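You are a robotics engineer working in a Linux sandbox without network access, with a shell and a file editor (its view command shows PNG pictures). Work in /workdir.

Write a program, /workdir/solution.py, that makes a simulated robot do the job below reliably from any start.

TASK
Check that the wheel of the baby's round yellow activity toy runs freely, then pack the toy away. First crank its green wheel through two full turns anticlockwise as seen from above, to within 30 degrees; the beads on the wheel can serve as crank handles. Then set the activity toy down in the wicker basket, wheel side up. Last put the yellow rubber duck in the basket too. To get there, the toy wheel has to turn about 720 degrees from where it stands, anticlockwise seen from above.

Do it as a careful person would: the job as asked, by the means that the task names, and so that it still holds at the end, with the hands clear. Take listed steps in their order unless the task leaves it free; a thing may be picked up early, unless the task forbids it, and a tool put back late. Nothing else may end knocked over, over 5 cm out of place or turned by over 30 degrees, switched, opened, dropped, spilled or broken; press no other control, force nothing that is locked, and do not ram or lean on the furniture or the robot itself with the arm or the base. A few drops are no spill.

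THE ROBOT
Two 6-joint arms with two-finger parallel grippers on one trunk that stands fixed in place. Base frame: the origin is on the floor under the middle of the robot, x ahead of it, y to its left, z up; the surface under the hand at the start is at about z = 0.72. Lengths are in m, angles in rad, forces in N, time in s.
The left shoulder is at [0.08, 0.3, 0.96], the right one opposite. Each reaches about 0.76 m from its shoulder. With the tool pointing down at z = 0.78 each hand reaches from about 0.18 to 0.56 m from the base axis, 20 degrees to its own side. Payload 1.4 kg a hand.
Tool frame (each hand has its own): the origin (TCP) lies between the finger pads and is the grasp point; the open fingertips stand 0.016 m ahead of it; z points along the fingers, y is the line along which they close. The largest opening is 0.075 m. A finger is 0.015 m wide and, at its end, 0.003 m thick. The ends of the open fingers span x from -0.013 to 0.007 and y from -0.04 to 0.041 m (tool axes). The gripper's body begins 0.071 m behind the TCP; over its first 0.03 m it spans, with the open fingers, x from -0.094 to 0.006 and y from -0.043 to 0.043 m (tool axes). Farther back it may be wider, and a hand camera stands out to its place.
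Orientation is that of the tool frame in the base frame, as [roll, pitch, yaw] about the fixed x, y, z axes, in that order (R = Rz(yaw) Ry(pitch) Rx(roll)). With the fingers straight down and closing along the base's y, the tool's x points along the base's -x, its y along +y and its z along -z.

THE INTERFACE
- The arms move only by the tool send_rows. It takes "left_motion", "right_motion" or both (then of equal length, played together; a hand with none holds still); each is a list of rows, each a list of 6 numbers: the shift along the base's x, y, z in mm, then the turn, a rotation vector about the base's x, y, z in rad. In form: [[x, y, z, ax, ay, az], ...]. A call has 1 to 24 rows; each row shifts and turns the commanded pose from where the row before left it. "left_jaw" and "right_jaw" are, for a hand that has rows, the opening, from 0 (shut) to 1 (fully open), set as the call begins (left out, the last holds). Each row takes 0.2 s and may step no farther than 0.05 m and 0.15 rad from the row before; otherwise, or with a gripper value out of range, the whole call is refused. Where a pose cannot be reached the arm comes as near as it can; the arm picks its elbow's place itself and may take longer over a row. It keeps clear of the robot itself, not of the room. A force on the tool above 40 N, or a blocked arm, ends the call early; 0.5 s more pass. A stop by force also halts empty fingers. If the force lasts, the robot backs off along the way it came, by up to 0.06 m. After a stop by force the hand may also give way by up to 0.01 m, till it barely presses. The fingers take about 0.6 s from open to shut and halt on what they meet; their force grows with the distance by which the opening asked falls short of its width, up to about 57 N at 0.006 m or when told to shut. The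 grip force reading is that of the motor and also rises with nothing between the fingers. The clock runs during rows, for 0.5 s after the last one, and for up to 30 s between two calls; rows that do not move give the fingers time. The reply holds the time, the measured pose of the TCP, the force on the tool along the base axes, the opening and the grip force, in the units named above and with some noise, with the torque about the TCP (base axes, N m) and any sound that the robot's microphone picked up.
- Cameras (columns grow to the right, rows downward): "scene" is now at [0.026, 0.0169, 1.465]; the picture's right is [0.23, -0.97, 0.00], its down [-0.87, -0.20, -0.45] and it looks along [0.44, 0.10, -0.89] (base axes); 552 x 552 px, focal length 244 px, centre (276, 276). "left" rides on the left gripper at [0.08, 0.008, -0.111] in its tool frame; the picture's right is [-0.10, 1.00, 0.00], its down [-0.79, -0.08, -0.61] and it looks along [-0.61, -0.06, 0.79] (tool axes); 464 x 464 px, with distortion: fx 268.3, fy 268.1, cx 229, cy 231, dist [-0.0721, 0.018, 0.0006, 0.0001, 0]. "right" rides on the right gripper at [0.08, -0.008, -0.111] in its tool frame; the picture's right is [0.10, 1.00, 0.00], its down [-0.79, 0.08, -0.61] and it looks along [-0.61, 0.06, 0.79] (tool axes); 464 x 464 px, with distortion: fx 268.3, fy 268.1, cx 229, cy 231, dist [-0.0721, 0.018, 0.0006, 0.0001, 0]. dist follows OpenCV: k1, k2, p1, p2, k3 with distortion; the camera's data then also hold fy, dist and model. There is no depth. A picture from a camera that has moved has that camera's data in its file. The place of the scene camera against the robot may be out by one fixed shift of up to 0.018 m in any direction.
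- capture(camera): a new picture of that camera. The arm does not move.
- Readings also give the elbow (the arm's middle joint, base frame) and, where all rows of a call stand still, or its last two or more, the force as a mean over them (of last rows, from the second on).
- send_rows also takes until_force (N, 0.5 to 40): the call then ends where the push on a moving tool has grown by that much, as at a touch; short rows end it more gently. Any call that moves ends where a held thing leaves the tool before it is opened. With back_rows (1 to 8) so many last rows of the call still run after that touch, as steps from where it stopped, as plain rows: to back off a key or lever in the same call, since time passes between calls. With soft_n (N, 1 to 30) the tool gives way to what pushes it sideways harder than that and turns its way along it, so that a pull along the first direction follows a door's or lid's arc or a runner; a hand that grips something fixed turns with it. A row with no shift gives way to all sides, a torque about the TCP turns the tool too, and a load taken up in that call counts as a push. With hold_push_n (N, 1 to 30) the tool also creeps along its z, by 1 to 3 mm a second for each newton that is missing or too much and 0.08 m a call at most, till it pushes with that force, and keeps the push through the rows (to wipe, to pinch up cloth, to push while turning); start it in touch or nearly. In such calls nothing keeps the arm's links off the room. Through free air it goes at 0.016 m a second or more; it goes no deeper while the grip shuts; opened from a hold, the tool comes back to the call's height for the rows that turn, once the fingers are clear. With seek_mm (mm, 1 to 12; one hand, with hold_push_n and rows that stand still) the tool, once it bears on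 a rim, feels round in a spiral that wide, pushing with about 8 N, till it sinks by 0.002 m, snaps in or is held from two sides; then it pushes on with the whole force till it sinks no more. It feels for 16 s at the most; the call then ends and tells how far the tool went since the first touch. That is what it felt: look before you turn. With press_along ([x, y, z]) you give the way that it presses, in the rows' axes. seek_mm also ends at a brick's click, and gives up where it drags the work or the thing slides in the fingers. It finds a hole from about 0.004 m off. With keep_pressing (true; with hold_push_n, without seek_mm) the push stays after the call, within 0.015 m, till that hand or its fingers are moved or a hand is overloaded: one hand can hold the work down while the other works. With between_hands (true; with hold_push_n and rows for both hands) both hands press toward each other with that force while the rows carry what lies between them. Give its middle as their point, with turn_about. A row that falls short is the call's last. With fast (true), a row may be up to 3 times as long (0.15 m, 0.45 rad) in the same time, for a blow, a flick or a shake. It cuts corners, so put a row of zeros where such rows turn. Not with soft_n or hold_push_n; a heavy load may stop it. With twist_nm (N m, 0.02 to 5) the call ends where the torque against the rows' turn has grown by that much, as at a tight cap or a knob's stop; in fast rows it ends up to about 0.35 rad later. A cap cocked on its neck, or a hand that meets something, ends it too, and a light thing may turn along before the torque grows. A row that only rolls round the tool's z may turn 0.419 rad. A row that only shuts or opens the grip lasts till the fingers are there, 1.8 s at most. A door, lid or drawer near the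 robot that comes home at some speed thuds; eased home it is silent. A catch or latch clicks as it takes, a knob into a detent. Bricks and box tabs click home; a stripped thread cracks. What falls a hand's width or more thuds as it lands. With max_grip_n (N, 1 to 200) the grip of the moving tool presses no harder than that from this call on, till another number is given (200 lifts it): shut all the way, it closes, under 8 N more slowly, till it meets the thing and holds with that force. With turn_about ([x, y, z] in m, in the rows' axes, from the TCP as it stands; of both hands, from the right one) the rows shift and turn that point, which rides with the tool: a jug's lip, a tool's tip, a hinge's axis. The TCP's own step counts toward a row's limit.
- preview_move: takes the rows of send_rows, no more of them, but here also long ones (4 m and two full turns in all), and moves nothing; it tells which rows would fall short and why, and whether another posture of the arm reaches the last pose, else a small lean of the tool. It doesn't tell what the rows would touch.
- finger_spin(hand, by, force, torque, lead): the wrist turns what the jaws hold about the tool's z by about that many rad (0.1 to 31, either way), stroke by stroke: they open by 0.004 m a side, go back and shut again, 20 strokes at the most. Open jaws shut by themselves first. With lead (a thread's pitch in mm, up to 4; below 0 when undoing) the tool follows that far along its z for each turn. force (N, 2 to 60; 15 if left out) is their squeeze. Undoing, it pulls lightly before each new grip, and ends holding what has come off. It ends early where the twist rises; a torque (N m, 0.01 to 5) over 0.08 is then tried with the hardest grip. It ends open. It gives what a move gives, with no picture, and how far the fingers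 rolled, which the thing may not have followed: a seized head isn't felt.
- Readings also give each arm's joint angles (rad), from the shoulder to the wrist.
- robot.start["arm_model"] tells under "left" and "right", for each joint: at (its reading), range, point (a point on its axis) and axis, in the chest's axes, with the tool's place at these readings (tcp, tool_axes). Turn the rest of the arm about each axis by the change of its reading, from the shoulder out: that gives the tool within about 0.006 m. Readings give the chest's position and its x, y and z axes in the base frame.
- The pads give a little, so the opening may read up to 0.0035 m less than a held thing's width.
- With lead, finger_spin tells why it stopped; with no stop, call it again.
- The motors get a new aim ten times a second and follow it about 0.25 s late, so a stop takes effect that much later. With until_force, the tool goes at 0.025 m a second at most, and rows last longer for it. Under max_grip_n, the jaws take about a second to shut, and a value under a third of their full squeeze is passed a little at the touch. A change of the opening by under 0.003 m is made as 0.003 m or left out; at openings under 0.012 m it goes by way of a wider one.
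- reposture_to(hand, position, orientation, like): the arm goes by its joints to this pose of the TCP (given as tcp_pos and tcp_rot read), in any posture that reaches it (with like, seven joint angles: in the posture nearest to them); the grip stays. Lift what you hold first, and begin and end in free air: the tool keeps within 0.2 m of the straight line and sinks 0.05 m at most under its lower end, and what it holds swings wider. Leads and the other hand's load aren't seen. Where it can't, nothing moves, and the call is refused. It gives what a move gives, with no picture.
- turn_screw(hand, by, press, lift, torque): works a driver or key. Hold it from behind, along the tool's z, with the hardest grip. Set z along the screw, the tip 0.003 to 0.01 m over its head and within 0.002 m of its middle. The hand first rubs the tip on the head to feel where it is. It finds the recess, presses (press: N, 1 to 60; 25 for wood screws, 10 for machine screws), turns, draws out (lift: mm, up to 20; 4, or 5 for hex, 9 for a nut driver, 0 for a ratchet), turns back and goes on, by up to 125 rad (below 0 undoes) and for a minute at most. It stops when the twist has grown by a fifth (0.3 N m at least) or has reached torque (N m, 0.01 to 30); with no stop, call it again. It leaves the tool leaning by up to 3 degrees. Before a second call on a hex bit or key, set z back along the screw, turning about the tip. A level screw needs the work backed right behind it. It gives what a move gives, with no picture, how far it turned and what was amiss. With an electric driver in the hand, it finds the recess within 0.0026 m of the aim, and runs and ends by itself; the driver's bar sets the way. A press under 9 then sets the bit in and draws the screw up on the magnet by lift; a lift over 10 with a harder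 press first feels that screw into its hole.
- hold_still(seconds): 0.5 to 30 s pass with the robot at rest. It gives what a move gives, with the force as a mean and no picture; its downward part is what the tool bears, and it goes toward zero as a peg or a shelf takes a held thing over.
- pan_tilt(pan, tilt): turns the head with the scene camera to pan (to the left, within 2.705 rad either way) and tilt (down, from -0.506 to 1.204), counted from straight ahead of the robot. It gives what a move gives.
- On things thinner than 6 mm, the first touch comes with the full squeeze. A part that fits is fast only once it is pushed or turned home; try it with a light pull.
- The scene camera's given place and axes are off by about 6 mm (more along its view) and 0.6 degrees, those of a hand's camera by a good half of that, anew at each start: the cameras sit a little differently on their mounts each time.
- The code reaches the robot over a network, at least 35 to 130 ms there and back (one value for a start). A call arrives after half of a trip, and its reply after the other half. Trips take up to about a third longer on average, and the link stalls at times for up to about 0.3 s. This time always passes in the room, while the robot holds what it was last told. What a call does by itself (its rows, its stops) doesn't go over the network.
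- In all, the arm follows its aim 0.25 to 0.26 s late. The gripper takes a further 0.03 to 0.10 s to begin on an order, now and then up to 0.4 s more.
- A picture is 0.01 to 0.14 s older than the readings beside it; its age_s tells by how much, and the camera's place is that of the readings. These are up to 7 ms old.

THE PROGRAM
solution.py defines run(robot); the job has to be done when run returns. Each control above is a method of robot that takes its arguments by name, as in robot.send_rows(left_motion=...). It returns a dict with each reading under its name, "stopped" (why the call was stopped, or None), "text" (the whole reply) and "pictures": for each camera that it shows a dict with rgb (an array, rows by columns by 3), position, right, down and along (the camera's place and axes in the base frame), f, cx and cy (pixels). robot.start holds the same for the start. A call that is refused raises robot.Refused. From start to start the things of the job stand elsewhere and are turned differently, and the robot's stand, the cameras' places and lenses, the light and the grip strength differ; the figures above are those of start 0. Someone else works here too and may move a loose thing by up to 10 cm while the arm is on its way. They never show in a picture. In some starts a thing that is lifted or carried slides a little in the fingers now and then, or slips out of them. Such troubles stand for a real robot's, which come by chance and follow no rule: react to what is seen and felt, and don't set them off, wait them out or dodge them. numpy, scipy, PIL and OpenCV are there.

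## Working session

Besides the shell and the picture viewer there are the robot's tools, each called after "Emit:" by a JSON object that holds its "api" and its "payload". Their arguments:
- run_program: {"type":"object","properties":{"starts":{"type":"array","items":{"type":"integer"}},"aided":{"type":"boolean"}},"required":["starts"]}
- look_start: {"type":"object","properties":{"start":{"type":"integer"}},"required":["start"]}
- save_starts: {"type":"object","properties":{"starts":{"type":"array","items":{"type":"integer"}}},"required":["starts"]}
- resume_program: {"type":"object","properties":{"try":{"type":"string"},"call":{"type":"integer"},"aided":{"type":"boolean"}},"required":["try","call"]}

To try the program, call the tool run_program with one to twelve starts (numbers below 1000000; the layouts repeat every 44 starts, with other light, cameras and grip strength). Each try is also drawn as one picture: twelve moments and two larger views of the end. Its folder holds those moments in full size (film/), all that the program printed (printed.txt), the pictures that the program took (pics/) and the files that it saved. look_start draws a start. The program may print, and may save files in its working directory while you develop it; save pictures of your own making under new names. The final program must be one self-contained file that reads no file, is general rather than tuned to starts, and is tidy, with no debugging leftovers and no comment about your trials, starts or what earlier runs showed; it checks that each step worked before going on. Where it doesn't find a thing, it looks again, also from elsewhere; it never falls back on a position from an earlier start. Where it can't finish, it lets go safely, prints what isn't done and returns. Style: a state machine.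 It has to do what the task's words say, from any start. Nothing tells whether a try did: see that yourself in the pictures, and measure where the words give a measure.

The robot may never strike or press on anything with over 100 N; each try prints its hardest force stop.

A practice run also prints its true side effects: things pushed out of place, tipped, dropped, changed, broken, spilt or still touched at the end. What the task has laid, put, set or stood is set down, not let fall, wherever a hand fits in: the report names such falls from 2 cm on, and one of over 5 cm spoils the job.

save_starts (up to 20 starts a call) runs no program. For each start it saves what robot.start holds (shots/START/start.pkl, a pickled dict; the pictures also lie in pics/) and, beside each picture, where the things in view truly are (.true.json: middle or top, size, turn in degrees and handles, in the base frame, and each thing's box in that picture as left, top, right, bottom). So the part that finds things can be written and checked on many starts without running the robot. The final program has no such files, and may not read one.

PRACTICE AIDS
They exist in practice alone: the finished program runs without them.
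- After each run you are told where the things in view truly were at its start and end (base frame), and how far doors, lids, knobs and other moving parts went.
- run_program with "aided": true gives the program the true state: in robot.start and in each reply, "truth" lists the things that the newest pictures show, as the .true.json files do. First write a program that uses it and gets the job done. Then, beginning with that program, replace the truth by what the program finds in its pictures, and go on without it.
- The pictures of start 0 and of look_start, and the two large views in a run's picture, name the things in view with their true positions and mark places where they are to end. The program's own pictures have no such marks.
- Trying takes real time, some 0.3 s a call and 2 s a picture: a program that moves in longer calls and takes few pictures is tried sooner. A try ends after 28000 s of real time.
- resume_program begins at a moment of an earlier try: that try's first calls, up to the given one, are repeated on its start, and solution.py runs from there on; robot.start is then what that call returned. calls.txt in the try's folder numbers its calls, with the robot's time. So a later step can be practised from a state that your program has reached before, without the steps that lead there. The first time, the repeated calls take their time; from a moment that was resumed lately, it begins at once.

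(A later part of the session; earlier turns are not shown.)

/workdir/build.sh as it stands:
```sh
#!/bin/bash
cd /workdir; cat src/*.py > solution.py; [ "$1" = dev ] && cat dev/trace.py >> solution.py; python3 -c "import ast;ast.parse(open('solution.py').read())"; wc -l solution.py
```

```bash
cd /workdir && cat src/60_arm.py src/70_plan.py
```

```text
# ---------------------------------------------------------------- an arm

class Arm:
    """One arm with its hand and camera.

    The hand truly points some degrees away from where the motors read it; `skew` holds that turn, in axes that
    swing with the arm, and `rise` how much higher it is. `tool` and all goals are true poses, `read` and `aim` are
    in the motors' terms.
    """

    def __init__(self, robot, name):
        self.robot, self.name, self.reply = robot, name, robot.start
        self.base = (np.array(robot.start["chest position"]) + robot.start["arm_model"][name]["point"][0]) * [1, 1, 0]
        self.aim, self.skew, self.rise = self.read, np.zeros(3), 0.0
        self.tool_in_camera = View(robot.start["pictures"][name]).given.inverse() * self.read
        self.mount_shifts, self.margin = [], 0.0
        self.load, self.in_hand = None, None
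        self.view(robot.start["pictures"][name])

    @property
    def read(self):
        axes = Rotation.from_euler("xyz", self.reply[self.name + "_tcp_rot"]).as_matrix()
        return Pose(self.reply[self.name + "_tcp_pos"], axes)

    @property
    def gap(self):
        return self.reply[self.name + "_finger_gap"]

    @property
    def tool(self):
        return self.skewed(self.read, 1)

    @property
    def trail(self):
        """How far the hand stays above its aim."""
        return self.read.p[2] - self.aim.p[2]

    def bearing(self, points):
        return np.arctan2(points[..., 1] - self.base[1], points[..., 0] - self.base[0])

    def skewed(self, pose, sign):
        pivot = pose.apply(ROLL_AXIS)
        return pose.turned(sign * yawed(self.bearing(pivot)) @ self.skew, pivot).shifted(sign * self.rise * UP)

    def view(self, picture):
        if len(self.mount_shifts) < 3 and self.load is None and self.gap > 0.066:
            shift = camera_shift(View(picture), self.tool_in_camera, self.gap)
            self.mount_shifts += [] if shift is None else [shift]
        view = View(picture, np.median(self.mount_shifts or [np.zeros(3)], 0))
        view.pose = self.tool * (view.given * self.tool_in_camera).inverse() * view.pose
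        return view

    def look(self):
        return self.view(self.robot.capture(camera=self.name)["pictures"][self.name])

    def level_by(self, seen):
        """Learn the skew from a thing that is known to stand level; returns the thing's corrected pose."""
        pivot, correction = self.tool.apply(ROLL_AXIS), righting(seen.R[:, 2])
        skew = self.skew + correction @ yawed(self.bearing(pivot))
        if np.linalg.norm(skew) > 0.14:
            return seen
        self.skew = skew
        return seen.turned(correction, pivot)

    def gauge_by(self, seen, floor):
        """Learn the rise from a thing that is known to stand on this floor; returns the thing's corrected pose."""
        correction = floor - seen.p[2]
        if abs(self.rise + correction) > 0.025:
            return seen
        self.rise += correction
        return seen.shifted(correction * UP)

    def reserves(self, positions, axes):
        """What is left at these tool poses: first of the reach (tenths of a metre), then of the joints' ranges."""
        pivots = positions + axes @ ROLL_AXIS - self.base - self.rise * UP
        axes = turn(-self.skew) @ yawed(-np.arctan2(pivots[..., 1], pivots[..., 0])) @ axes
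        wrists = np.stack([np.hypot(pivots[..., 0], pivots[..., 1]), 0 * pivots[..., 0], pivots[..., 2]], -1)
        wrists = wrists + axes @ (WRIST - ROLL_AXIS)
        axes = yawed(-np.arctan2(wrists[..., 1], wrists[..., 0])) @ axes
        x, z = axes[..., 0], axes[..., 2]
        side, pitch = np.arcsin(np.clip(z[..., 1], -1, 1)), np.arctan2(z[..., 0], z[..., 2]) % (2 * np.pi)
        roll = np.arctan2(x[..., 1] / np.cos(side), x[..., 0] * np.cos(pitch) - x[..., 2] * np.sin(pitch))
        out = np.hypot(wrists[..., 0], wrists[..., 1]) - SHOULDER[0] - WRIST_LINK * np.sin(pitch)
        rise = wrists[..., 2] - SHOULDER[1] - WRIST_LINK * np.cos(pitch)
        span = np.hypot(out, rise)
        bend = np.arccos(np.clip((span ** 2 - UPPER_ARM ** 2 - FOREARM ** 2) / (2 * UPPER_ARM * FOREARM), -1, 1))
        shoulder = np.arctan2(out, rise) - np.arctan2(FOREARM * np.sin(bend), UPPER_ARM + FOREARM * np.cos(bend))
        elbow = bend + FOREARM_BEND
        return np.array([10 * (UPPER_ARM + FOREARM - span), 2.06 - abs(roll), 1.2 - abs(side), 3.05 - elbow,
                         2 * (1.536 - abs(pitch - shoulder - elbow)), 2.05 - shoulder, shoulder + 1.0,
                         1.9 - abs(self.bearing(positions))]) - self.margin

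    def slack(self, positions, axes):
        return self.reserves(positions, axes).min(0)

    def stance(self, pose):
        """A pose as bearing, reach, height, two leans and a roll; straight lines in these terms suit the arm."""
        bearing = self.bearing(pose.p)
        axes = yawed(-bearing) @ pose.R @ FINGERS_DOWN
        lean = -righting(axes[:, 2])
        roll = Pose(pose.p, turn(-lean) @ axes).yaw
        return np.array([bearing, np.hypot(*(pose.p - self.base)[:2]), pose.p[2], lean[0], lean[1], roll])

    def unfold(self, stances):
        """The positions and axes of stances."""
        bearing, reach, height, lean_x, lean_y, roll = np.moveaxis(np.asarray(stances, float), -1, 0)
        positions = self.base + np.stack([reach * np.cos(bearing), reach * np.sin(bearing), height], -1)
        return positions, yawed(bearing) @ turn(np.stack([lean_x, lean_y, 0 * roll], -1)) @ yawed(roll) @ FINGERS_DOWN

    @staticmethod
    def along(corners, step, swing):
        """Stances from the first corner through the others, at most a step and a swing apart."""
        stances = []
        for first, last in zip(corners, corners[1:]):
            change = last - first
            length = np.linalg.norm(change[:3] * [max(first[1], last[1]), 1, 1])
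            angle = np.linalg.norm([change[3], change[4], change[0] + change[5]]) + 0.5 * abs(change[0])
            stances += list(np.linspace(first, last, int(np.ceil(max(length / step, angle / swing))) + 1)[1:])
        return np.array(stances or corners[-1:])

    def aims(self, stances):
        return [self.skewed(Pose(*pose), -1) for pose in zip(*self.unfold(stances))]

    def motion(self, aims):
        """The rows that lead the commanded pose through these aims, under their argument's name."""
        return {self.name + "_motion": [np.r_[1000 * (last.p - first.p), rotvec(last.R @ first.R.T)].tolist()
                                        for first, last in zip([self.aim] + aims, aims)]}

    def can_follow(self, stances):
        """Ask the robot whether it reaches these stances in turn."""
        aims = self.aims(stances[::-1][::len(stances) // 24 + 1][::-1])
        return "fall short" not in self.robot.preview_move(**self.motion(aims))["text"]

    def send(self, aims, **options):
        """Step the commanded pose through these aims."""
        steps = []
        for first, last in zip([self.aim] + aims, aims):
            distance, angle = first.apart(last)
            count = int(max(distance / 0.045, angle / 0.14)) + 1
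            steps += [first.toward(last, (k + 1) / count) for k in range(count)]
        for start in range(0, len(steps), 24):
            batch = steps[start:start + 24]
            self.reply = self.robot.send_rows(**self.motion(batch), **options)
            self.aim = self.read if self.reply["stopped"] else batch[-1]
            self.check_load()
            if self.reply["stopped"]:
                raise Setback(f"the {self.name} arm {self.reply['stopped']}")
            if "out of reach" in self.reply["text"]:
                self.margin = min(self.margin + 0.04, 0.12)
                self.take_aim()
                raise Setback(f"the {self.name} arm fell short")

    def check_load(self):
        """Carry the load's believed pose along, and notice if the fingers have closed on nothing."""
        thing = self.load
        if thing and self.holds(thing):
            thing.pose = self.tool * self.in_hand
        elif thing:
            self.load = None
            thing.lose()
            raise Setback(f"the {thing.name} slipped out of the {self.name} hand")

    def take_aim(self):
        """Command the present pose outright, since a move that was cut short leaves the commanded pose unknown."""
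        self.aim = self.read
        self.reply = self.robot.reposture_to(
            hand=self.name, position=self.reply[self.name + "_tcp_pos"],
            orientation=self.reply[self.name + "_tcp_rot"], like=self.reply[self.name + "_joint angles"])

    def holds(self, thing):
        return thing.widths[0] < self.gap < thing.widths[1]

    def follow(self, stances):
        self.send(self.aims(stances))
        distance, angle = self.read.apart(self.aim)
        if distance > 0.035 or angle > 0.15:
            self.relax()
            raise Setback(f"the {self.name} arm did not get where it was sent")

    def glide(self, goal, step, swing=0.06):
        """Go straight to a pose nearby."""
        self.follow(self.along([self.stance(self.tool), self.stance(goal)], step, swing))

    def nudge(self, shift, swing=np.zeros(3), step=0.012):
        """Move the commanded pose in a straight line."""
        count = int(np.linalg.norm(shift) / step) + 1
        goal = self.aim.turned(swing, self.aim.p).shifted(shift)
        self.send([self.aim.toward(goal, (k + 1) / count) for k in range(count)])

    def settle(self, goal, tolerance):
        """Go to a pose nearby, correcting for the give and the friction of the joints."""
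        for attempt in range(7):
            shift = goal.p - self.tool.p
            straining = attempt and np.linalg.norm(self.aim.p + shift - self.read.p) > 0.025
            if straining or self.tool.within(goal, tolerance):
                return
            self.nudge(shift, rotvec(goal.R @ self.tool.R.T))

    def relax(self):
        """Stop pushing on whatever the hand touches."""
        self.send([self.read])

    def set_jaws(self, opening, squeeze=200):
        self.send([self.aim], max_grip_n=squeeze, **{self.name + "_jaw": min(opening / FULL_OPENING, 1.0)})


# ---------------------------------------------------------------- planning

@dataclass
class Plan:
    """A grip on a thing, and its purpose: a stroke of the wheel, or a move to the basket or to a spot on the table."""
    cost: float
    arm: Arm
    thing: Thing
    yaw: float
    tilt: float
    stroke: float = 0.0
    stopovers: tuple = None

    def grip(self):
        return self.thing.grip(self.yaw, self.tilt).shifted(CRANK_RISE * UP * bool(self.stroke))


def shortfall(value, least, ample, scale):
    """A cost that grows as a value sinks below ample, and is infinite below the least."""
    return np.where(value < least, np.inf, (np.maximum(ample - value, 0) / scale) ** 2)


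def pose_costs(room, arm, thing, positions, axes):
    """What it costs to have the hand at these poses round the thing, and just behind them; infinite if it cannot be.

    An outstretched arm costs extra, since it jerks when it is to move by a little.
    """
    positions, axes = np.broadcast_arrays(positions[..., None], axes)
    ends = [positions[..., 0] - back * axes[..., 2] for back in (0, HOVER)]
    reserves = np.array([arm.reserves(end, axes) for end in ends])
    costs = shortfall(reserves.min((0, 1)), 0.05, 0.3, 0.15) + shortfall(reserves[0, 0], 0, 0.36, 0.12)
    costs += (np.arccos(np.clip(-axes[..., 2, 2], -1, 1)) / 0.35) ** 2
    near = np.isfinite(costs)
    clearance = np.minimum(*(room.clearance(end[near], axes[near], hand_balls(thing.opening), thing) for end in ends))
    costs[near] += shortfall(clearance, 0.004, 0.025, 0.01)
    return costs


def entry_costs(room, arm, thing, positions, axes):
    """What it costs to close in for these grips: the camera must see the thing, and what has failed is shunned.

    The more often the plan has been revised at the thing, the more it costs to send for the other arm.
    """
    cameras = positions + axes @ (HAND_CAMERA - HOVER * UP)
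    shares = np.linspace(0.1, 0.9, 9)
    sight_lines = cameras[..., None, :] + shares[:, None] * (thing.pinch() - cameras)[..., None, :]
    costs = shortfall((room.basket_distance(sight_lines) - 0.03 * shares).min(-1), -1, 0, 0.007)
    for failed_arm, failed in thing.failed_grips:
        if failed_arm is arm and np.linalg.norm(failed.p - thing.pinch()) < 0.04:
            costs += 4 * np.exp(-((axes - failed.R) ** 2).sum((-1, -2)) / 0.4)
    away = np.linalg.norm(arm.tool.p - thing.pinch()) > 0.15
    return costs + thing.awkwardness(axes) + 0.5 * (1 + thing.revisions) * away


def pick_costs(room, arm, thing):
    """By tilt and yaw: the cost of gripping the thing where it is."""
    grips = thing.grips(*np.meshgrid(GRIP_YAWS, thing.tilts))
    change = np.arccos(np.clip(((grips[1] * arm.tool.R).sum((-1, -2)) - 1) / 2, -1, 1))
    away = np.linalg.norm(arm.tool.p - thing.pinch()) > 0.15
    costs = pose_costs(room, arm, thing, *grips) + entry_costs(room, arm, thing, *grips)
    return costs + (0.5 if away else 0.4 * change)


def spot_costs(room, arm, thing, spots):
    """By spot, tilt and yaw: the cost of holding the thing at each of these pinch points."""
    offsets, axes = thing.level_grips(*np.meshgrid(GRIP_YAWS, thing.tilts))
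    return pose_costs(room, arm, thing, spots[:, None, None] + offsets, axes)


def fit_costs(room, thing, spots):
    """By spot and by the turn of the hand on the way: the cost of the thing's lying there."""
    axes = yawed(thing.follows_hand * GRIP_YAWS) @ thing.level_axes()
    clearance = room.clearance(spots[:, None] - axes @ thing.pinch_point, axes, thing.balls, thing, table=False)
    return shortfall(clearance, 0.0, 0.03, 0.012) + thing.turn_cost * GRIP_YAWS ** 2


def plan_move(room, arm, thing, spots, extra):
    """The cheapest grip with which this arm can take the thing to one of the spots, each with its extra cost."""
    pick = pick_costs(room, arm, thing)
    if np.isinf(pick).all() or not len(spots):
        return Plan(np.inf, arm, thing, 0.0, 0.0)
    hold, fit = spot_costs(room, arm, thing, spots), fit_costs(room, thing, spots) + np.reshape(extra, (-1, 1))
    half = len(GRIP_YAWS) // 2
    total = pick + np.min([(np.roll(hold, half - k, 2) + fit[:, k, None, None]).min(0) for k in range(2 * half)], 0)
    tilt, yaw = np.unravel_index(total.argmin(), total.shape)
    return Plan(total.min(), arm, thing, GRIP_YAWS[yaw], thing.tilts[tilt])


def plan_stopover(room, arms, thing, to_crank=False):
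    """A move to a spot on the table from which an arm can easily take the thing on to the basket."""
    spots, extra = room.table_spots(thing)
    slots = room.basket_spots(thing)
    fit = fit_costs(room, thing, slots).min(1)
    holds = np.array([spot_costs(room, arm, thing, spots) for arm in arms])
    into_basket = np.array([(spot_costs(room, arm, thing, slots).min(2) + fit[:, None]).min(0) for arm in arms])
    onward = (holds.min(3) + into_basket[:, None]).min((0, 2))
    if to_crank:
        onward += maximum_filter1d(holds[:, :, :len(CRANK_TILTS)], 16, mode="wrap").min((0, 2, 3))
    useful = np.isfinite(onward) & (np.linalg.norm((spots - thing.pinch())[:, :2], axis=1) > 0.03)
    stopovers = spots[useful], (extra + onward)[useful]
    plan = min((plan_move(room, arm, thing, *stopovers) for arm in arms), key=lambda plan: plan.cost)
    plan.cost, plan.stopovers = plan.cost + 3 + 5 * thing.stopovers_made, stopovers
    return plan


def plan_packing(room, arms, thing):
    """The next move of a thing toward the basket: straight in, or by way of a stopover if that is easier."""
    plans = [plan_move(room, arm, thing, room.basket_spots(thing), 0.0) for arm in arms]
    return min(plans + [plan_stopover(room, arms, thing)], key=lambda plan: plan.cost)


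def plan_stroke(room, arm, angle):
    """The cheapest grip with which this arm can make the next stroke of the wheel, with so much still to turn."""
    spacing, way = GRIP_YAWS[1] - GRIP_YAWS[0], 1 if angle > 0 else -1
    grips = room.toy.grips(*np.meshgrid(GRIP_YAWS, CRANK_TILTS))
    worst = hold = pose_costs(room, arm, room.toy, *grips)
    start, best = entry_costs(room, arm, room.toy, *grips), Plan(np.inf, arm, room.toy, 0.0, 0.0)
    for steps in range(1, int(np.ceil(min(abs(angle), 3.14) / spacing)) + 1):
        worst = np.maximum(worst, np.roll(hold, -way * steps, 1))
        stroke = min(steps * spacing, abs(angle))
        costs = worst + start + 3 * min(abs(angle), np.pi) / stroke
        if stroke >= min(abs(angle), 1.5) and costs.min() < best.cost:
            tilt, yaw = np.unravel_index(costs.argmin(), costs.shape)
            best = Plan(costs.min(), arm, room.toy, GRIP_YAWS[yaw], CRANK_TILTS[tilt], way * stroke)
    return best


def plan_cranking(room, arms, angle):
    """The next stroke of the wheel; a toy that stands awkwardly for it is first moved to a better spot."""
    stroke = min((plan_stroke(room, arm, angle) for arm in arms), key=lambda plan: plan.cost)
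    if stroke.cost < 7.5 + 10 * (room.toy.stopovers_made + room.packed(room.toy)):
        return stroke
    stopover = plan_stopover(room, arms, room.toy, to_crank=True)
    return stopover if stopover.cost < 4 * stroke.cost else stroke


def plan_place(room, arm, spots, extra):
    """The tool pose at which the arm's load rests on the best of the spots; None if it can reach none."""
    thing = arm.load
    fit = fit_costs(room, thing, spots) + np.reshape(extra, (-1, 1))
    fit += 3 * np.linalg.norm((spots - thing.pinch())[:, :2], axis=1, keepdims=True)
    grip = arm.in_hand.inverse()
    for thing_axes in (thing.level_axes(), thing.pose.R):
        turned = yawed(GRIP_YAWS) @ thing_axes
        positions, axes = spots[:, None] + turned @ (grip.p - thing.pinch_point), turned @ grip.R
        total = fit + pose_costs(room, arm, thing, positions, axes)
        if np.isfinite(total).any():
            spot, yaw = np.unravel_index(total.argmin(), total.shape)
            return Pose(positions[spot, yaw], axes[yaw])
    return None


def stance_clearance(room, arm, stances):
    """The clearance of the hand and its load in these stances."""
    balls = hand_balls(arm.gap)
    if arm.load:
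        balls = np.r_[balls, np.c_[arm.in_hand.apply(arm.load.balls[:, :3]), arm.load.balls[:, 3]]]
    return room.clearance(*arm.unfold(stances), balls, arm.load)


def plan_sidestep(room, arm):
    """The level shift that takes the arm's load away from whatever is close beside it; none if it is clear."""
    shifts = np.concatenate([[[0, 0]]] + [radius * circle(12) for radius in (0.015, 0.03, 0.045)])
    shifts = np.insert(shifts, 2, 0, 1)
    stances = np.array([arm.stance(arm.tool.shifted(shift + 0.02 * UP)) for shift in shifts])
    costs = shortfall(stance_clearance(room, arm, stances), -1, 0.035, 0.01) + np.linalg.norm(shifts, axis=1) / 0.015
    costs += shortfall(arm.slack(*arm.unfold(stances)), -1, 0.15, 0.04)
    return shifts[costs.argmin()]


def raised(room, arm, stance, height, may_draw_in=True):
    """The stance lifted to a height; where the arm is too short for that, the hand leans outward or draws in."""
    stance = np.r_[stance[:2], max(height, stance[2]), stance[3:]]
    leans, draws = np.meshgrid(np.arange(0, 0.9, 0.05), np.arange(0, 0.21 if may_draw_in else 0.01, 0.02))
    options = stance - np.multiply.outer(leans, np.eye(6)[4]) - np.multiply.outer(draws, np.eye(6)[1])
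    costs = leans / 0.15 + draws / 0.05 + 200 * np.maximum(0.1 - arm.slack(*arm.unfold(options)), 0)
    costs += 300 * np.maximum(0.02 - stance_clearance(room, arm, options), 0)
    return options[np.unravel_index(costs.argmin(), costs.shape)]


def route_fault(room, arm, stances):
    """How much clearance or slack a way lacks, beyond what its ends lack already."""
    positions, axes = arm.unfold(stances)
    sagging = stances - LOAD_SAG * bool(arm.load) * np.eye(6)[2]
    clearance, slack = stance_clearance(room, arm, sagging), arm.slack(positions, axes)
    needed = np.full(len(stances), 0.025)
    for end in (0, -1):
        beside = np.linalg.norm((positions - positions[end])[:, :2], axis=1)
        needed = np.minimum(needed, clearance[end] - 0.003 + 0.4 * beside)
    return max((needed - clearance).max(), (min(slack[0], slack[-1], 0.04) - 0.02 - slack.min()) / 10, 0)


def plan_route(room, arm, goal):
    """Stances along the lowest safe way to a pose: straight, or up, across and down; a folded arm first moves out."""
    here, last = arm.stance(arm.tool), arm.stance(goal)
    makeshifts = []
    for first in (here, here + [0, 0.04, 0.015, 0, 0, 0]):
        middle = (first + last) / 2
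        vias = [[], [raised(room, arm, middle, 0)]]
        heights = np.arange(max(first[2], last[2]), 1.05, 0.025)
        for via in chain(vias, ([raised(room, arm, stance, z) for stance in (first, middle, last)] for z in heights)):
            corners = [here, first, *via, last]
            fault = route_fault(room, arm, np.r_[[here], arm.along(corners, 0.015, 0.1)])
            route = arm.along(corners, *((0.02, 0.07) if arm.load else (0.035, 0.12)))
            if fault > 0:
                makeshifts.append((fault, route))
            elif arm.can_follow(route):
                return route
    for fault, route in sorted(makeshifts, key=lambda makeshift: makeshift[0]):
        if fault < 0.015 + LOAD_SAG * bool(arm.load) and arm.can_follow(route):
            return route
    raise Setback(f"the {arm.name} arm has no clear way")
```

```bash
cd /workdir && cat src/80_job.py
```

```text
# ---------------------------------------------------------------- the job

class Job:
    """The state machine. Each state is a method that returns the next state, or None when there is nothing left."""

    def __init__(self, robot):
        self.robot, self.room = robot, Room()
        self.toy, self.duck = self.room.toy, self.room.duck
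        self.arms = [Arm(robot, "left"), Arm(robot, "right")]
        self.overview, self.scene_shift = None, None
        self.dial, self.turned = 0.0, None
        self.plan, self.tried = None, None
        self.setbacks = 0

    def run(self):
        state = self.survey
        for _ in range(MAX_STEPS):
            try:
                state = state()
            except (Setback, self.robot.Refused) as trouble:
                print("Setback:", trouble)
                self.setbacks += 1
                if state in (self.approach, self.grip, self.crank):
                    self.plan.thing.failed_grips.append((self.plan.arm, self.tried))
                state = self.recover if self.setbacks <= MAX_SETBACKS else self.give_up
            if state is None:
                return
        self.give_up()

    # ------------------------------------------------------------ states

    def survey(self):
        """With both arms out of the way, see from the head where everything is."""
        for arm in self.arms:
            self.park(arm)
        self.overview = self.scene()
        if not self.note_basket(self.overview):
            return self.find_basket
        if self.scene_shift is None:
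            return self.calibrate
        self.note_from_afar(self.overview)
        self.room.map_clutter(self.overview)
        return self.decide

    def find_basket(self):
        pan, tilt = self.robot.start["head pan, tilt"]
        for more_pan, more_tilt in ((0, -0.25), (0.6, 0), (-0.6, 0), (1.2, 0), (-1.2, 0)):
            self.robot.pan_tilt(pan=pan + more_pan, tilt=tilt + more_tilt)
            if self.note_basket(self.scene()):
                return self.survey
        raise Setback("the basket is nowhere to be seen")

    def calibrate(self):
        """Look at the basket with a hand and with the head, to learn how far each is off."""
        arm = self.nearest_arm(self.room.basket.p)
        self.travel(arm, self.lookout(arm, self.room.basket.p, 0.1))
        by_head = see_basket(self.scene(), self.room.basket)
        by_hand = by_head and see_basket_near(arm.look(), by_head.pose)
        self.scene_shift = np.zeros(3)
        if by_hand:
            self.room.move_basket(arm.level_by(by_hand.pose))
            self.scene_shift = self.room.basket.p - by_head.pose.p
        return self.survey

    def decide(self):
        """Choose the next thing to do, in the order of the task."""
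        room, toy, duck = self.room, self.toy, self.duck
        room.note_footprints()
        if toy.pose is None or (room.packed(toy) and not toy.seen_near):
            return self.search
        if abs(self.left_to_turn()) > np.radians(16 if room.packed(toy) else 9):
            self.plan = plan_cranking(room, self.arms, self.left_to_turn())
        elif not self.toy_packed():
            self.plan = plan_packing(room, self.arms, toy)
        elif duck.pose is None:
            return self.search
        elif not room.packed(duck):
            self.plan = plan_packing(room, self.arms, duck if room.has_room_for(duck) else toy)
        else:
            return self.verify
        if np.isfinite(self.plan.cost):
            return self.approach
        if not self.plan.thing.seen_near:
            return self.search
        self.plan.thing.seen_near = False
        raise Setback(f"no arm can get at the {self.plan.thing.name}")

    def search(self):
        """Look for a thing with the hand cameras: where it seemed to be, in the basket, then all over the table."""
        thing = self.duck if self.toy.seen_near else self.toy
        places = ([thing.pose.p] if thing.pose else thing.missed_at[-1:]) + [self.room.basket.p]
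        stops = [(self.nearest_arm(place), place) for place in places]
        for arm in sorted(self.arms, key=lambda arm: arm is not stops[-1][0]):
            bearings = np.sign(arm.base[1]) * np.array([-1.1, -0.6, 0.0, 0.6, 1.2])
            stops += [(arm, arm.base + yawed(bearing) @ [0.37, 0, 0]) for bearing in bearings]
        for arm, place in stops:
            self.travel(arm, self.lookout(arm, place, 0.1))
            if self.sight(arm, thing, arm.look()):
                self.room.map_clutter(self.overview)
                return self.decide
        thing.lose()
        self.setbacks += MAX_SETBACKS // 4
        raise Setback(f"the {thing.name} is nowhere to be seen")

    def approach(self):
        """Stop short of the grip and make sure that the thing is still where it was."""
        arm, thing = self.plan.arm, self.plan.thing
        self.tried = self.plan.grip()
        self.travel(arm, self.tried.backed(HOVER))
        arm.take_aim()
        arm.set_jaws(thing.opening)
        skew, leeway = arm.skew, 1 + 0.1 * thing.revisions
        if self.track(arm, thing) > 0.01 * leeway or np.linalg.norm(arm.skew - skew) > 0.03 * leeway:
            thing.revisions += 1
            return self.decide
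        return self.grip

    def grip(self):
        """Bring the fingers round the thing under the eye of the hand camera, and close them."""
        arm, thing, plan = self.plan.arm, self.plan.thing, self.plan
        for back, leeway in ((0.025, 3), (0.006, 1.6), (0, 1), (0, 1), (0, 1.4), (0, 2)):
            arm.settle(plan.grip().backed(back), 0.7 * leeway * thing.tolerance)
            if self.track(arm, thing) > 0.008:
                self.withdraw(arm)
                return self.decide
            if not back and arm.tool.within(plan.grip(), leeway * thing.tolerance):
                break
        else:
            raise Setback(f"the fingers did not get round the {thing.name}")
        if thing is self.toy and self.turned is None:
            self.turned = 0.0
        arm.set_jaws(0.0, thing.squeeze)
        if not arm.holds(thing):
            raise Setback(f"the fingers missed the {thing.name}")
        thing.revisions = 0
        return self.crank if plan.stroke else self.lift

    def crank(self):
        """Turn the wheel through one stroke, let go, and read how far it went."""
        arm, stroke = self.plan.arm, self.plan.stroke
        start, axle, centre = arm.tool.shifted(-CRANK_PRESS * UP), self.toy.pose.R[:, 2], self.toy.pinch()
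        before = self.turned
        angles = np.linspace(0, stroke, int(abs(stroke) / 0.1) + 2)
        self.dial, self.turned = self.dial + 0.7 * stroke, self.turned + 0.7 * stroke
        arm.send([arm.skewed(start.turned(angle * axle, centre), -1) for angle in angles])
        self.let_go(arm, self.toy)
        self.track(arm, self.toy)
        if abs(self.turned - before - stroke) > np.pi / 2:
            raise Setback("the wheel did not follow the hand")
        return self.survey if abs(self.left_to_turn()) < np.radians(9) else self.decide

    def lift(self):
        """Raise the thing off its support and see that it has come along."""
        arm, thing = self.plan.arm, self.plan.thing
        arm.load, arm.in_hand = thing, arm.tool.inverse() * thing.pose
        arm.nudge(0.045 * UP, step=0.008)
        sidestep = plan_sidestep(self.room, arm)
        if sidestep.any():
            arm.nudge(sidestep + 0.01 * UP, step=0.008)
        self.sight_load(arm)
        return self.carry_to_table if self.plan.stopovers else self.carry_to_basket

    def carry_to_table(self):
        arm = self.plan.arm
        goal = self.place_for(arm, *self.plan.stopovers)
        self.travel(arm, goal.shifted(0.035 * UP))
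        self.sight_load(arm)
        arm.load.stopovers_made += 1
        self.lower(arm, self.place_for(arm, *self.plan.stopovers))
        return self.release

    def carry_to_basket(self):
        """Hold the thing over its place in the basket, check the wheel and the basket once more, and lower it."""
        arm, room, basket_seen = self.plan.arm, self.room, False
        for _ in range(5):
            goal = self.place_for(arm, room.basket_spots(arm.load), 0.0)
            height = goal.p[2] + BASKET_HEIGHT + LOAD_SAG + 0.025
            self.travel(arm, Pose(*arm.unfold(raised(room, arm, arm.stance(goal), height, may_draw_in=False))))
            self.sight_load(arm)
            if abs(self.left_to_turn()) > np.radians(24) and arm.load.stopovers_made < 3:
                self.plan.stopovers = room.table_spots(arm.load)
                return self.carry_to_table
            if not self.note_basket(self.scene()) and not basket_seen:
                self.park(arm)
                basket_seen = self.note_basket(self.scene())
                continue
            revised = self.place_for(arm, room.basket_spots(arm.load), 0.0)
            if np.linalg.norm((revised.p - goal.p)[:2]) < 0.02 and goal.apart(revised)[1] < 0.2:
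                self.lower(arm, revised)
                return self.release
        raise Setback("the basket's place is unclear")

    def release(self):
        arm, thing = self.plan.arm, self.plan.arm.load
        self.let_go(arm, thing)
        thing.seen_near = self.sight(arm, thing, arm.look())
        return self.survey

    def verify(self):
        """Look into the basket: the toy lies level with its wheel at the goal, and the duck is there too."""
        arm, unseen = self.nearest_arm(self.room.basket.p), [self.toy, self.duck]
        for target, short in ((self.room.basket.p, 0.08), (self.toy.pose.p, 0.03), (self.duck.pose.p, 0.03)):
            if unseen:
                self.travel(arm, self.lookout(arm, target, short))
                view = arm.look()
                unseen = [thing for thing in unseen if not self.sight(arm, thing, view)]
        for thing in unseen:
            thing.lose()
        return self.survey if self.undone() else self.finish

    def finish(self):
        for arm in self.arms:
            self.park(arm)
        print(f"Done: the wheel turned {np.degrees(self.turned):.0f} degrees; the toy and the duck are in the basket.")

    def recover(self):
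        """Put down what is still held, get the hands clear and look again."""
        for arm in self.arms:
            if arm.load:
                self.put_back(arm)
            if arm.gap < 0.06:
                arm.relax()
                arm.set_jaws(0.068)
            if arm.tool.p[2] < TABLE_Z + 0.1:
                self.withdraw(arm)
        return self.survey

    def give_up(self):
        for step in (self.recover, lambda: [self.park(arm) for arm in self.arms]):
            try:
                step()
            except (Setback, self.robot.Refused) as trouble:
                print("Setback:", trouble)
        print("Not done:", "; ".join(self.undone()) or "the last look into the basket")

    # ------------------------------------------------------------ how things stand

    def left_to_turn(self):
        return WHEEL_GOAL - (self.turned or 0.0)

    def toy_packed(self):
        return self.room.packed(self.toy) and self.toy.pose.lean < 0.17

    def undone(self):
        faults = (("turning the wheel twice round", abs(self.left_to_turn()) > np.radians(16)),
                  ("setting the toy down in the basket", not self.toy_packed()),
                  ("putting the duck in the basket", not self.room.packed(self.duck)))
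        return [step for step, faulty in faults if faulty]

    # ------------------------------------------------------------ looking

    def scene(self):
        view = View(self.robot.capture(camera="scene")["pictures"]["scene"])
        if self.scene_shift is not None:
            view.pose = view.pose.shifted(self.scene_shift)
        return view

    def note_basket(self, view):
        """Check the basket's place in the head's picture; a part of it can confirm that place, but not change it."""
        known = self.room.basket
        seen = see_basket(view, known)
        if seen is None:
            return False
        change = np.inf if known is None else max(np.linalg.norm((seen.pose.p - known.p)[:2]),
                                                  0.1 * abs(wrap(2 * (seen.pose.yaw - known.yaw))))
        if seen.quality < 0.3:
            return seen.quality > 0.15 and change < 0.012
        if change > 0.006:
            self.room.move_basket(seen.pose)
        return True

    def note_from_afar(self, view):
        """Take in the head's sightings of the toy and the duck, where they are news."""
        for thing in (self.toy, self.duck):
            if self.room.packed(thing):
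                continue
            if thing is self.toy:
                seen = spot_toy(view, TABLE_Z)
            else:
                seen = spot_duck(view, toy_cover(view, self.toy.pose))
            known = thing.missed_at + ([thing.pose.p] if thing.pose else [])
            if seen and all(np.linalg.norm((seen.pose.p - place)[:2]) > 0.025 for place in known):
                thing.pose, thing.seen_near = seen.pose, False

    def sight(self, arm, thing, view):
        """Update a thing from a hand camera's picture; False if it does not show there."""
        held = thing is arm.load
        floor = thing.pinch()[2] - thing.pinch_height() if held else self.room.floor_under(thing)
        if thing is self.toy:
            seen = see_toy(view, floor, thing.pose and (thing.pose, self.dial))
        else:
            seen = see_duck(view, floor, toy_cover(view, self.toy.pose), thing.pose)
        if seen is None:
            return False
        thing.pose, thing.seen_near = seen.pose, True
        if thing is self.toy:
            if self.turned is not None:
                self.turned += wrap(seen.dial - self.dial)
            self.dial = seen.dial
            if not held and seen.quality > 0.55:
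                thing.pose = arm.level_by(seen.pose)
        else:
            if seen.pose.lean < 0.2:
                thing.pose = seen.pose.turned(righting(seen.pose.R[:, 2]), thing.pinch())
            thing.top_side = thing.pose.R[2]
        return True

    def track(self, arm, thing):
        """Look at a thing near the hand; returns how far it is from where it was believed to be."""
        before = arm.tool.local(thing.pinch())
        if not self.sight(arm, thing, arm.look()) and not self.sight(arm, thing, arm.look()):
            thing.missed_at.append(thing.pose.p)
            thing.lose()
            raise Setback(f"the {thing.name} is not in view")
        if thing.pose.lean < 0.01:
            thing.pose = arm.gauge_by(thing.pose, self.room.floor_under(thing))
        return np.linalg.norm(arm.tool.local(thing.pinch()) - before)

    def sight_load(self, arm):
        """See how the toy hangs in the fingers now, since it swivels on its wheel; the duck sits as it was gripped."""
        if arm.load is self.toy and self.sight(arm, self.toy, arm.look()):
            arm.in_hand = arm.tool.inverse() * self.toy.pose

    # ------------------------------------------------------------ moving

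    def nearest_arm(self, place):
        return min(self.arms, key=lambda arm: np.linalg.norm(arm.base - place))

    def lookout(self, arm, target, short):
        """A high pose whose camera looks down on a target from a little short of it."""
        reach = np.clip(np.hypot(*(target - arm.base)[:2]) - short, 0.22, 0.42)
        return Pose(*arm.unfold(raised(self.room, arm, np.array([arm.bearing(target), reach, 0, 0, 0, 0]), 0.98)))

    def park(self, arm):
        rest = Pose(*arm.unfold([1.2 * np.sign(arm.base[1]), 0.27, 0.99, 0, 0, 0]))
        if arm.tool.apart(rest)[0] > 0.04:
            arm.follow(plan_route(self.room, arm, rest))

    def travel(self, arm, goal):
        for other in self.arms:
            if other is not arm:
                self.park(other)
        arm.follow(plan_route(self.room, arm, goal))

    def place_for(self, arm, spots, extra):
        goal = plan_place(self.room, arm, spots, extra)
        if goal is None:
            raise Setback(f"there is no room for the {arm.load.name} within reach")
        return goal

    def lower(self, arm, goal):
        """Lower the load until its support takes it over, which shows in the hand's ceasing to follow its aim."""
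        near, start = goal.shifted(0.018 * UP), arm.stance(arm.tool)
        stances = arm.along([start, arm.stance(near)], 0.012, 0.06)
        for stretch in np.array_split(stances, (len(stances) + 1) // 2):
            arm.follow(stretch)
            if arm.trail > 0.016:
                arm.nudge(0.05 * UP)
                raise Setback(f"the {arm.load.name} caught on something")
        arm.nudge(np.r_[(near.p - arm.tool.p)[:2], -0.003], rotvec(near.R @ arm.tool.R.T))
        free_trail = max(arm.trail, 0.003)
        for _ in range(16):
            arm.nudge(-0.004 * UP)
            if arm.trail > free_trail + 0.007:
                return
        raise Setback(f"nothing took the weight of the {arm.load.name}")

    def put_back(self, arm):
        """Set the load down on the table, near where it was taken from."""
        spots, extra = self.room.table_spots(arm.load)
        goal = self.place_for(arm, spots, extra + 20 * np.linalg.norm(spots - self.tried.p, axis=1))
        self.travel(arm, goal.shifted(0.035 * UP))
        self.lower(arm, goal)
        self.let_go(arm, arm.load)

    def let_go(self, arm, thing):
        arm.relax()
        arm.load = None
        arm.set_jaws(max(min(thing.opening, arm.gap + 0.02), 0.06))
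        self.withdraw(arm)

    def withdraw(self, arm):
        arm.glide(arm.tool.backed(HOVER), 0.015)


def run(robot):
    Job(robot).run()
```

```bash
cd /workdir && ./build.sh dev && cat dev/tr.sh && cat dev/trace.py | head -80
```

```text
1789 solution.py
#!/bin/bash
# tr.sh RUN from to
awk -v a=$2 -v b=$3 '/^\[/{n=$0; sub(/^\[ */,"",n); n=n+0} n>=a && n<=b' /workdir/runs/$1/trace.txt | grep -v "TEXT \['stopped\|^      basket (" | sed 's/  */ /g; s/\[ /[/g' | cut -c1-${4:-215}


# ---- development trace
import pickle, time, traceback, builtins
OUT = open('trace.txt', 'w')
def print(*a, **k):
    builtins.print(*a, file=OUT, flush=True)
    if a and str(a[0]).startswith(('Setback', 'Done', 'Not done', 'calls', 'Traceback')): builtins.print(f'#{SPY.n}', *[str(x)[:1500] for x in a])
np.set_printoptions(precision=3, suppress=True, linewidth=200, legacy='1.25')
class Spy:
    def __init__(s, robot):
        s.r = robot; s.start = robot.start; s.Refused = robot.Refused; s.n = 0; s.t = 0; s.truth = {}; s.log = []; s.note(robot.start)
    def note(s, r):
        for t in r.get('truth', []) or []:
            if 'top' not in t: s.truth[t['name']] = t
        s.t = r.get('time_s', s.t)
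    def __getattr__(s, name):
        def f(**k):
            r = getattr(s.r, name)(**k); s.n += 1; s.note(r)
            s.log.append((name, k, {a: b for a, b in r.items() if a != 'text'}))
            if name == 'preview_move' and 'short' in r['text']: print('   preview', r['text'][:20], r['text'][r['text'].find('('):][:120])
            if r.get('stopped'): print('   STOP', r['stopped'])
            if name == 'send_rows':
                extra = [l for l in r['text'].split('\n') if not any(l.startswith(p) for p in ('time_s', 'left_', 'right_', 'chest', 'head pan', 'left joints', 'right joints', 'truth'))]
                if extra: print('   TEXT', extra)
            return r
        return f
SPY = None; VIEWS = []
def mm(v): return (np.asarray(v) * 1000).round(1)
def _state(name):
    f = getattr(Job, name)
    def g(self):
        print(f'[{SPY.n:3d} {SPY.t:6.1f}] {name}')
        r = f(self)
        if name == 'decide' and r == self.approach:
            p = self.plan; print(f'      plan {p.arm.name} {p.thing.name} cost {p.cost:.1f} yaw {np.degrees(wrap(p.yaw - p.arm.bearing(p.thing.pinch()))):.0f} tilt {np.degrees(p.tilt):.0f} stroke {np.degrees(p.stroke):.0f} stop {bool(p.stopovers)}')
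        if name in ('survey', 'calibrate'):
            print('      basket', self.room.basket and (self.room.basket.p[:2], round(np.degrees(self.room.basket.yaw), 1)), 'toy', self.toy.pose and self.toy.pose.p, 'duck', self.duck.pose and self.duck.pose.p, 'shift', self.scene_shift, [np.degrees(a.skew) for a in self.arms])
        return r
    setattr(Job, name, g)
for _n in 'survey find_basket calibrate decide search approach grip crank lift carry_to_table carry_to_basket release verify finish recover give_up'.split(): _state(_n)
_sight = Job.sight
def sight(self, arm, thing, view):
    before = thing.pose
    ok = _sight(self, arm, thing, view)
    VIEWS.append((SPY.n, thing.name, view.pose.p, view.pose.R, before and (before.p, before.R), thing is arm.load, self.toy.pose and (self.toy.pose.p, self.toy.pose.R)))
    T = SPY.truth.get('baby activity toy' if thing is self.toy else 'rubber duck', {})
    tr = (T.get('centre'), T.get('yaw'), T.get('tilt'), SPY.truth.get('toy wheel', {}).get('now') if thing is self.toy else '') if T else ''
    if not ok: print(f'      #{SPY.n} {thing.name} NOT SEEN', tr); return ok
    miss = ''
    if self.plan and self.plan.thing is thing and thing is not arm.load: miss = 'miss %s' % mm(arm.tool.p - self.plan.grip().p)
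    print(f'      #{SPY.n} {thing.name[-4:]} q {LAST[0]:.2f} at', thing.pose.apply(thing.middle), f'yaw {np.degrees(thing.pose.yaw):.0f} lean {np.degrees(thing.pose.lean):.1f}', 'in tool', mm(arm.tool.local(thing.pinch())), miss,
          f'turned {np.degrees(self.turned or 0):.1f} skew {np.degrees(arm.skew)[:2].round(1)}' if thing is self.toy else '', f'gap {arm.gap} rise {1000 * arm.rise:.0f}', tr)
    return ok
Job.sight = sight
LAST = [0]
def _q(f):
    def g(*a):
        r = f(*a); LAST[0] = r.quality if r else 0; return r
    return g
see_toy, see_duck = _q(see_toy), _q(see_duck)
_sbn = see_basket_near
def see_basket_near(view, rough):
    r = _sbn(view, rough); T = SPY.truth.get('wicker basket', {})
    VIEWS.append((SPY.n, 'basket', view.pose.p, view.pose.R, (rough.p, rough.R), False, None))
    print(f'      #{SPY.n} basket by hand', r and (r.pose.p, round(np.degrees(r.pose.yaw), 1), round(np.degrees(r.pose.lean), 1), round(r.quality, 2)), 'was', rough.p, T.get('centre'), T.get('yaw'))
    return r
_sb = see_basket
def see_basket(view, expected=None):
    seen = _sb(view, expected)
    print('      basket by head', seen and (seen.pose.p, round(np.degrees(seen.pose.yaw), 1), round(seen.quality, 2))); return seen
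_lower = Job.lower
def lower(self, arm, goal):
    n = SPY.n; _lower(self, arm, goal)
    print('      lowered: miss', mm(arm.tool.p - goal.p), 'trail', mm(arm.read.p - arm.aim.p), 'z', mm([r[arm.name + '_tcp_pos'][2] - goal.p[2] for _, _, r in SPY.log[n:]]), 'Fz', [r[arm.name + '_ft_force'][2] for _, _, r in SPY.log[n:]])
Job.lower = lower
def run(robot):
    global SPY
    SPY = Spy(robot); VIEWS.clear(); t0 = time.process_time()
    try: Job(SPY).run()
```

Emit:
{"api": "run_program", "payload": {"starts": [145,163,164,165]}}

```text
start 145: the program ran to its end; ended at 461 s after 376 calls; force stops 0; side effects: none; picture: runs/029_start145/film.png
truly, at the start (base frame, m): toy wheel middle [0.431, -0.178, 0.759], turned to 0.0 degrees (shut 0.0, open 180.0); baby activity toy middle [0.43, -0.177, 0.736], turned 46.0 degrees; wicker basket top [0.406, 0.167, 0.728], turned 4.0 degrees; rubber duck middle [0.693, -0.262, 0.758], turned -151.0 degrees; wicker basket middle [0.406, 0.167, 0.785], turned 4.0 degrees; left toy key middle [0.426, -0.236, 0.754], slid to -0.0 (shut 0.0, open 0.003); toy car middle [0.4, -0.42, 0.751], turned -90.0 degrees; right toy key middle [0.489, -0.171, 0.754], slid to -0.0 (shut 0.0, open 0.003); screwdriver middle [0.768, 0.351, 0.733], turned 42.0 degrees; screwdriver middle [0.73, -0.568, 0.731], turned 84.0 degrees
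truly, at the end (base frame, m): toy wheel middle [0.359, 0.158, 0.767], turned to 720.1 degrees (shut 0.0, open 180.0); baby activity toy middle [0.359, 0.16, 0.744], turned 8.0 degrees; wicker basket top [0.406, 0.167, 0.728], turned 4.0 degrees; rubber duck middle [0.499, 0.2, 0.766], turned -107.0 degrees; wicker basket middle [0.406, 0.167, 0.785], turned 4.0 degrees; toy car middle [0.4, -0.42, 0.751], turned -90.0 degrees
truly, parts that move: toy wheel turns from 0 (shut) to 180 (open) degrees: 0 at the start, 0 to 720.1 on the way, 720.1 at the end; left toy key slides from 0 (shut) to 3 (open) mm: -0 at the start, -0 to -0 on the way, -0 at the end; right toy key slides from 0 (shut) to 3 (open) mm: -0 at the start, -0 to -0 on the way, -0 at the end; right orange cabinet door turns from 0 (shut) to 150 (open) degrees: 0 at the start, 0 to 0 on the way, 0 at the end; left orange cabinet door turns from 0 (shut) to 150 (open) degrees: 0 at the start, 0 to 0 on the way, 0 at the end; right orange door handle screw turns from 0 (shut) to 720 (open) degrees: 0 at the start, 0 to 0 on the way, 0 at the end
#283 Setback: the rubber duck is not in view
#376 Done: the wheel turned 720 degrees; the toy and the duck are in the basket.
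#376 calls 376 time 460.5 cpu 47

start 163: the program ran to its end; ended at 306 s after 265 calls; force stops 0; side effects: none; picture: runs/029_start163/film.png
truly, at the start (base frame, m): toy wheel middle [0.416, -0.071, 0.759], turned to 0.0 degrees (shut 0.0, open 180.0); baby activity toy middle [0.416, -0.069, 0.736], turned 8.0 degrees; wicker basket top [0.369, 0.253, 0.728], turned -4.0 degrees; rubber duck middle [0.492, -0.351, 0.758], turned 39.0 degrees; wicker basket middle [0.369, 0.253, 0.785], turned -4.0 degrees; toy car middle [0.35, -0.37, 0.751], turned -90.0 degrees; left toy key middle [0.377, -0.113, 0.754], slid to -0.0 (shut 0.0, open 0.003); right toy key middle [0.466, -0.1, 0.754], slid to -0.0 (shut 0.0, open 0.003); screwdriver middle [0.68, -0.518, 0.731], turned 84.0 degrees; screwdriver middle [0.718, 0.401, 0.733], turned 42.0 degrees
truly, at the end (base frame, m): toy wheel middle [0.419, 0.248, 0.767], turned to 721.8 degrees (shut 0.0, open 180.0); baby activity toy middle [0.42, 0.25, 0.744], turned -6.0 degrees; wicker basket top [0.369, 0.253, 0.728], turned -4.0 degrees; rubber duck middle [0.274, 0.248, 0.766], turned -31.0 degrees; wicker basket middle [0.369, 0.253, 0.785], turned -4.0 degrees; toy car middle [0.35, -0.37, 0.751], turned -90.0 degrees; cabinet top panel middle [0.334, -0.865, 0.74], turned -94.0 degrees
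truly, parts that move: toy wheel turns from 0 (shut) to 180 (open) degrees: 0 at the start, -0.1 to 722.3 on the way, 721.8 at the end; left toy key slides from 0 (shut) to 3 (open) mm: -0 at the start, -0 to -0 on the way, -0 at the end; right toy key slides from 0 (shut) to 3 (open) mm: -0 at the start, -0 to -0 on the way, -0 at the end
#265 Done: the wheel turned 722 degrees; the toy and the duck are in the basket.
#265 calls 265 time 305.9 cpu 16

start 164: the program ran to its end; ended at 425 s after 332 calls; force stops 0; side effects: none; picture: runs/029_start164/film.png
truly, at the start (base frame, m): toy wheel middle [0.373, -0.114, 0.759], turned to 0.0 degrees (shut 0.0, open 180.0); baby activity toy middle [0.374, -0.112, 0.736], turned -39.0 degrees; wicker basket top [0.439, 0.234, 0.728], turned 15.0 degrees; rubber duck middle [0.7, -0.279, 0.758], turned 14.0 degrees; wicker basket middle [0.439, 0.234, 0.785], turned 15.0 degrees; toy car middle [0.4, -0.37, 0.751], turned -90.0 degrees; right toy key middle [0.385, -0.17, 0.754], slid to -0.0 (shut 0.0, open 0.003); left toy key middle [0.315, -0.113, 0.754], slid to -0.0 (shut 0.0, open 0.003); screwdriver middle [0.73, -0.518, 0.731], turned 84.0 degrees; screwdriver middle [0.768, 0.401, 0.733], turned 42.0 degrees
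truly, at the end (base frame, m): toy wheel middle [0.498, 0.249, 0.767], turned to 714.0 degrees (shut 0.0, open 180.0); baby activity toy middle [0.497, 0.251, 0.744], turned 14.0 degrees; wicker basket top [0.439, 0.234, 0.728], turned 15.0 degrees; rubber duck middle [0.346, 0.232, 0.766], turned 150.0 degrees; wicker basket middle [0.439, 0.234, 0.785], turned 15.0 degrees; toy car middle [0.4, -0.37, 0.751], turned -90.0 degrees
truly, parts that move: toy wheel turns from 0 (shut) to 180 (open) degrees: 0 at the start, -0.1 to 719.8 on the way, 714 at the end; right toy key slides from 0 (shut) to 3 (open) mm: -0 at the start, -0 to -0 on the way, -0 at the end; left toy key slides from 0 (shut) to 3 (open) mm: -0 at the start, -0 to -0 on the way, -0 at the end; left teal door pivot pin slides from 0 (shut) to 8 (open) mm: -0 at the start, -0 to -0 on the way, -0 at the end; left teal door handle screw turns from 0 (shut) to 720 (open) degrees: -0 at the start, -0 to -0 on the way, -0 at the end; left pink door pivot pin slides from 0 (shut) to 8 (open) mm: -0 at the start, -0 to -0 on the way, -0 at the end; right orange cabinet door turns from 0 (shut) to 150 (open) degrees: 0 at the start, 0 to 0 on the way, 0 at the end; left orange cabinet door turns from 0 (shut) to 150 (open) degrees: 0 at the start, 0 to 0 on the way, 0 at the end
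#332 Done: the wheel turned 714 degrees; the toy and the duck are in the basket.
#332 calls 332 time 424.5 cpu 35

start 165: the program ran to its end; ended at 332 s after 261 calls; force stops 0; side effects: none; picture: runs/029_start165/film.png
truly, at the start (base frame, m): toy wheel middle [0.383, -0.024, 0.759], turned to 0.0 degrees (shut 0.0, open 180.0); baby activity toy middle [0.382, -0.022, 0.736], turned 18.0 degrees; wicker basket top [0.398, 0.298, 0.728], turned -26.0 degrees; rubber duck middle [0.52, -0.326, 0.758], turned 91.0 degrees; wicker basket middle [0.398, 0.298, 0.785], turned -26.0 degrees; toy car middle [0.35, -0.32, 0.751], turned -90.0 degrees; left toy key middle [0.351, -0.072, 0.754], slid to -0.0 (shut 0.0, open 0.003); right toy key middle [0.437, -0.044, 0.754], slid to -0.0 (shut 0.0, open 0.003); screwdriver middle [0.718, 0.451, 0.733], turned 42.0 degrees; left teal door pivot pin middle [0.654, 0.547, 0.733], slid to -0.0 (shut 0.0, open 0.008); left teal door handle screw middle [0.648, 0.582, 0.754], turned to -0.0 degrees (shut 0.0, open 720.0); left pink door pivot pin middle [0.697, 0.577, 0.785], slid to -0.0 (shut 0.0, open 0.008)
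truly, at the end (base frame, m): toy wheel middle [0.358, 0.325, 0.767], turned to 716.8 degrees (shut 0.0, open 180.0); baby activity toy middle [0.359, 0.327, 0.744], turned -29.0 degrees; wicker basket top [0.398, 0.298, 0.728], turned -26.0 degrees; rubber duck middle [0.498, 0.282, 0.766], turned 133.0 degrees; wicker basket middle [0.398, 0.298, 0.785], turned -26.0 degrees; left toy key middle [0.301, 0.316, 0.762], slid to -0.0 (shut 0.0, open 0.003); toy car middle [0.35, -0.32, 0.751], turned -90.0 degrees; cabinet top panel middle [0.334, -0.815, 0.74], turned -94.0 degrees; right toy key middle [0.38, 0.272, 0.762], slid to -0.0 (shut 0.0, open 0.003)
truly, parts that move: toy wheel turns from 0 (shut) to 180 (open) degrees: 0 at the start, 0 to 719.7 on the way, 716.8 at the end; left toy key slides from 0 (shut) to 3 (open) mm: -0 at the start, -0 to -0 on the way, -0 at the end; right toy key slides from 0 (shut) to 3 (open) mm: -0 at the start, -0 to -0 on the way, -0 at the end; left teal door pivot pin slides from 0 (shut) to 8 (open) mm: -0 at the start, -0 to -0 on the way, -0 at the end; left teal door handle screw turns from 0 (shut) to 720 (open) degrees: -0 at the start, -0 to -0 on the way, -0 at the end; left pink door pivot pin slides from 0 (shut) to 8 (open) mm: -0 at the start, -0 to -0 on the way, -0 at the end
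#261 Done: the wheel turned 717 degrees; the toy and the duck are in the basket.
#261 calls 261 time 331.8 cpu 21
```

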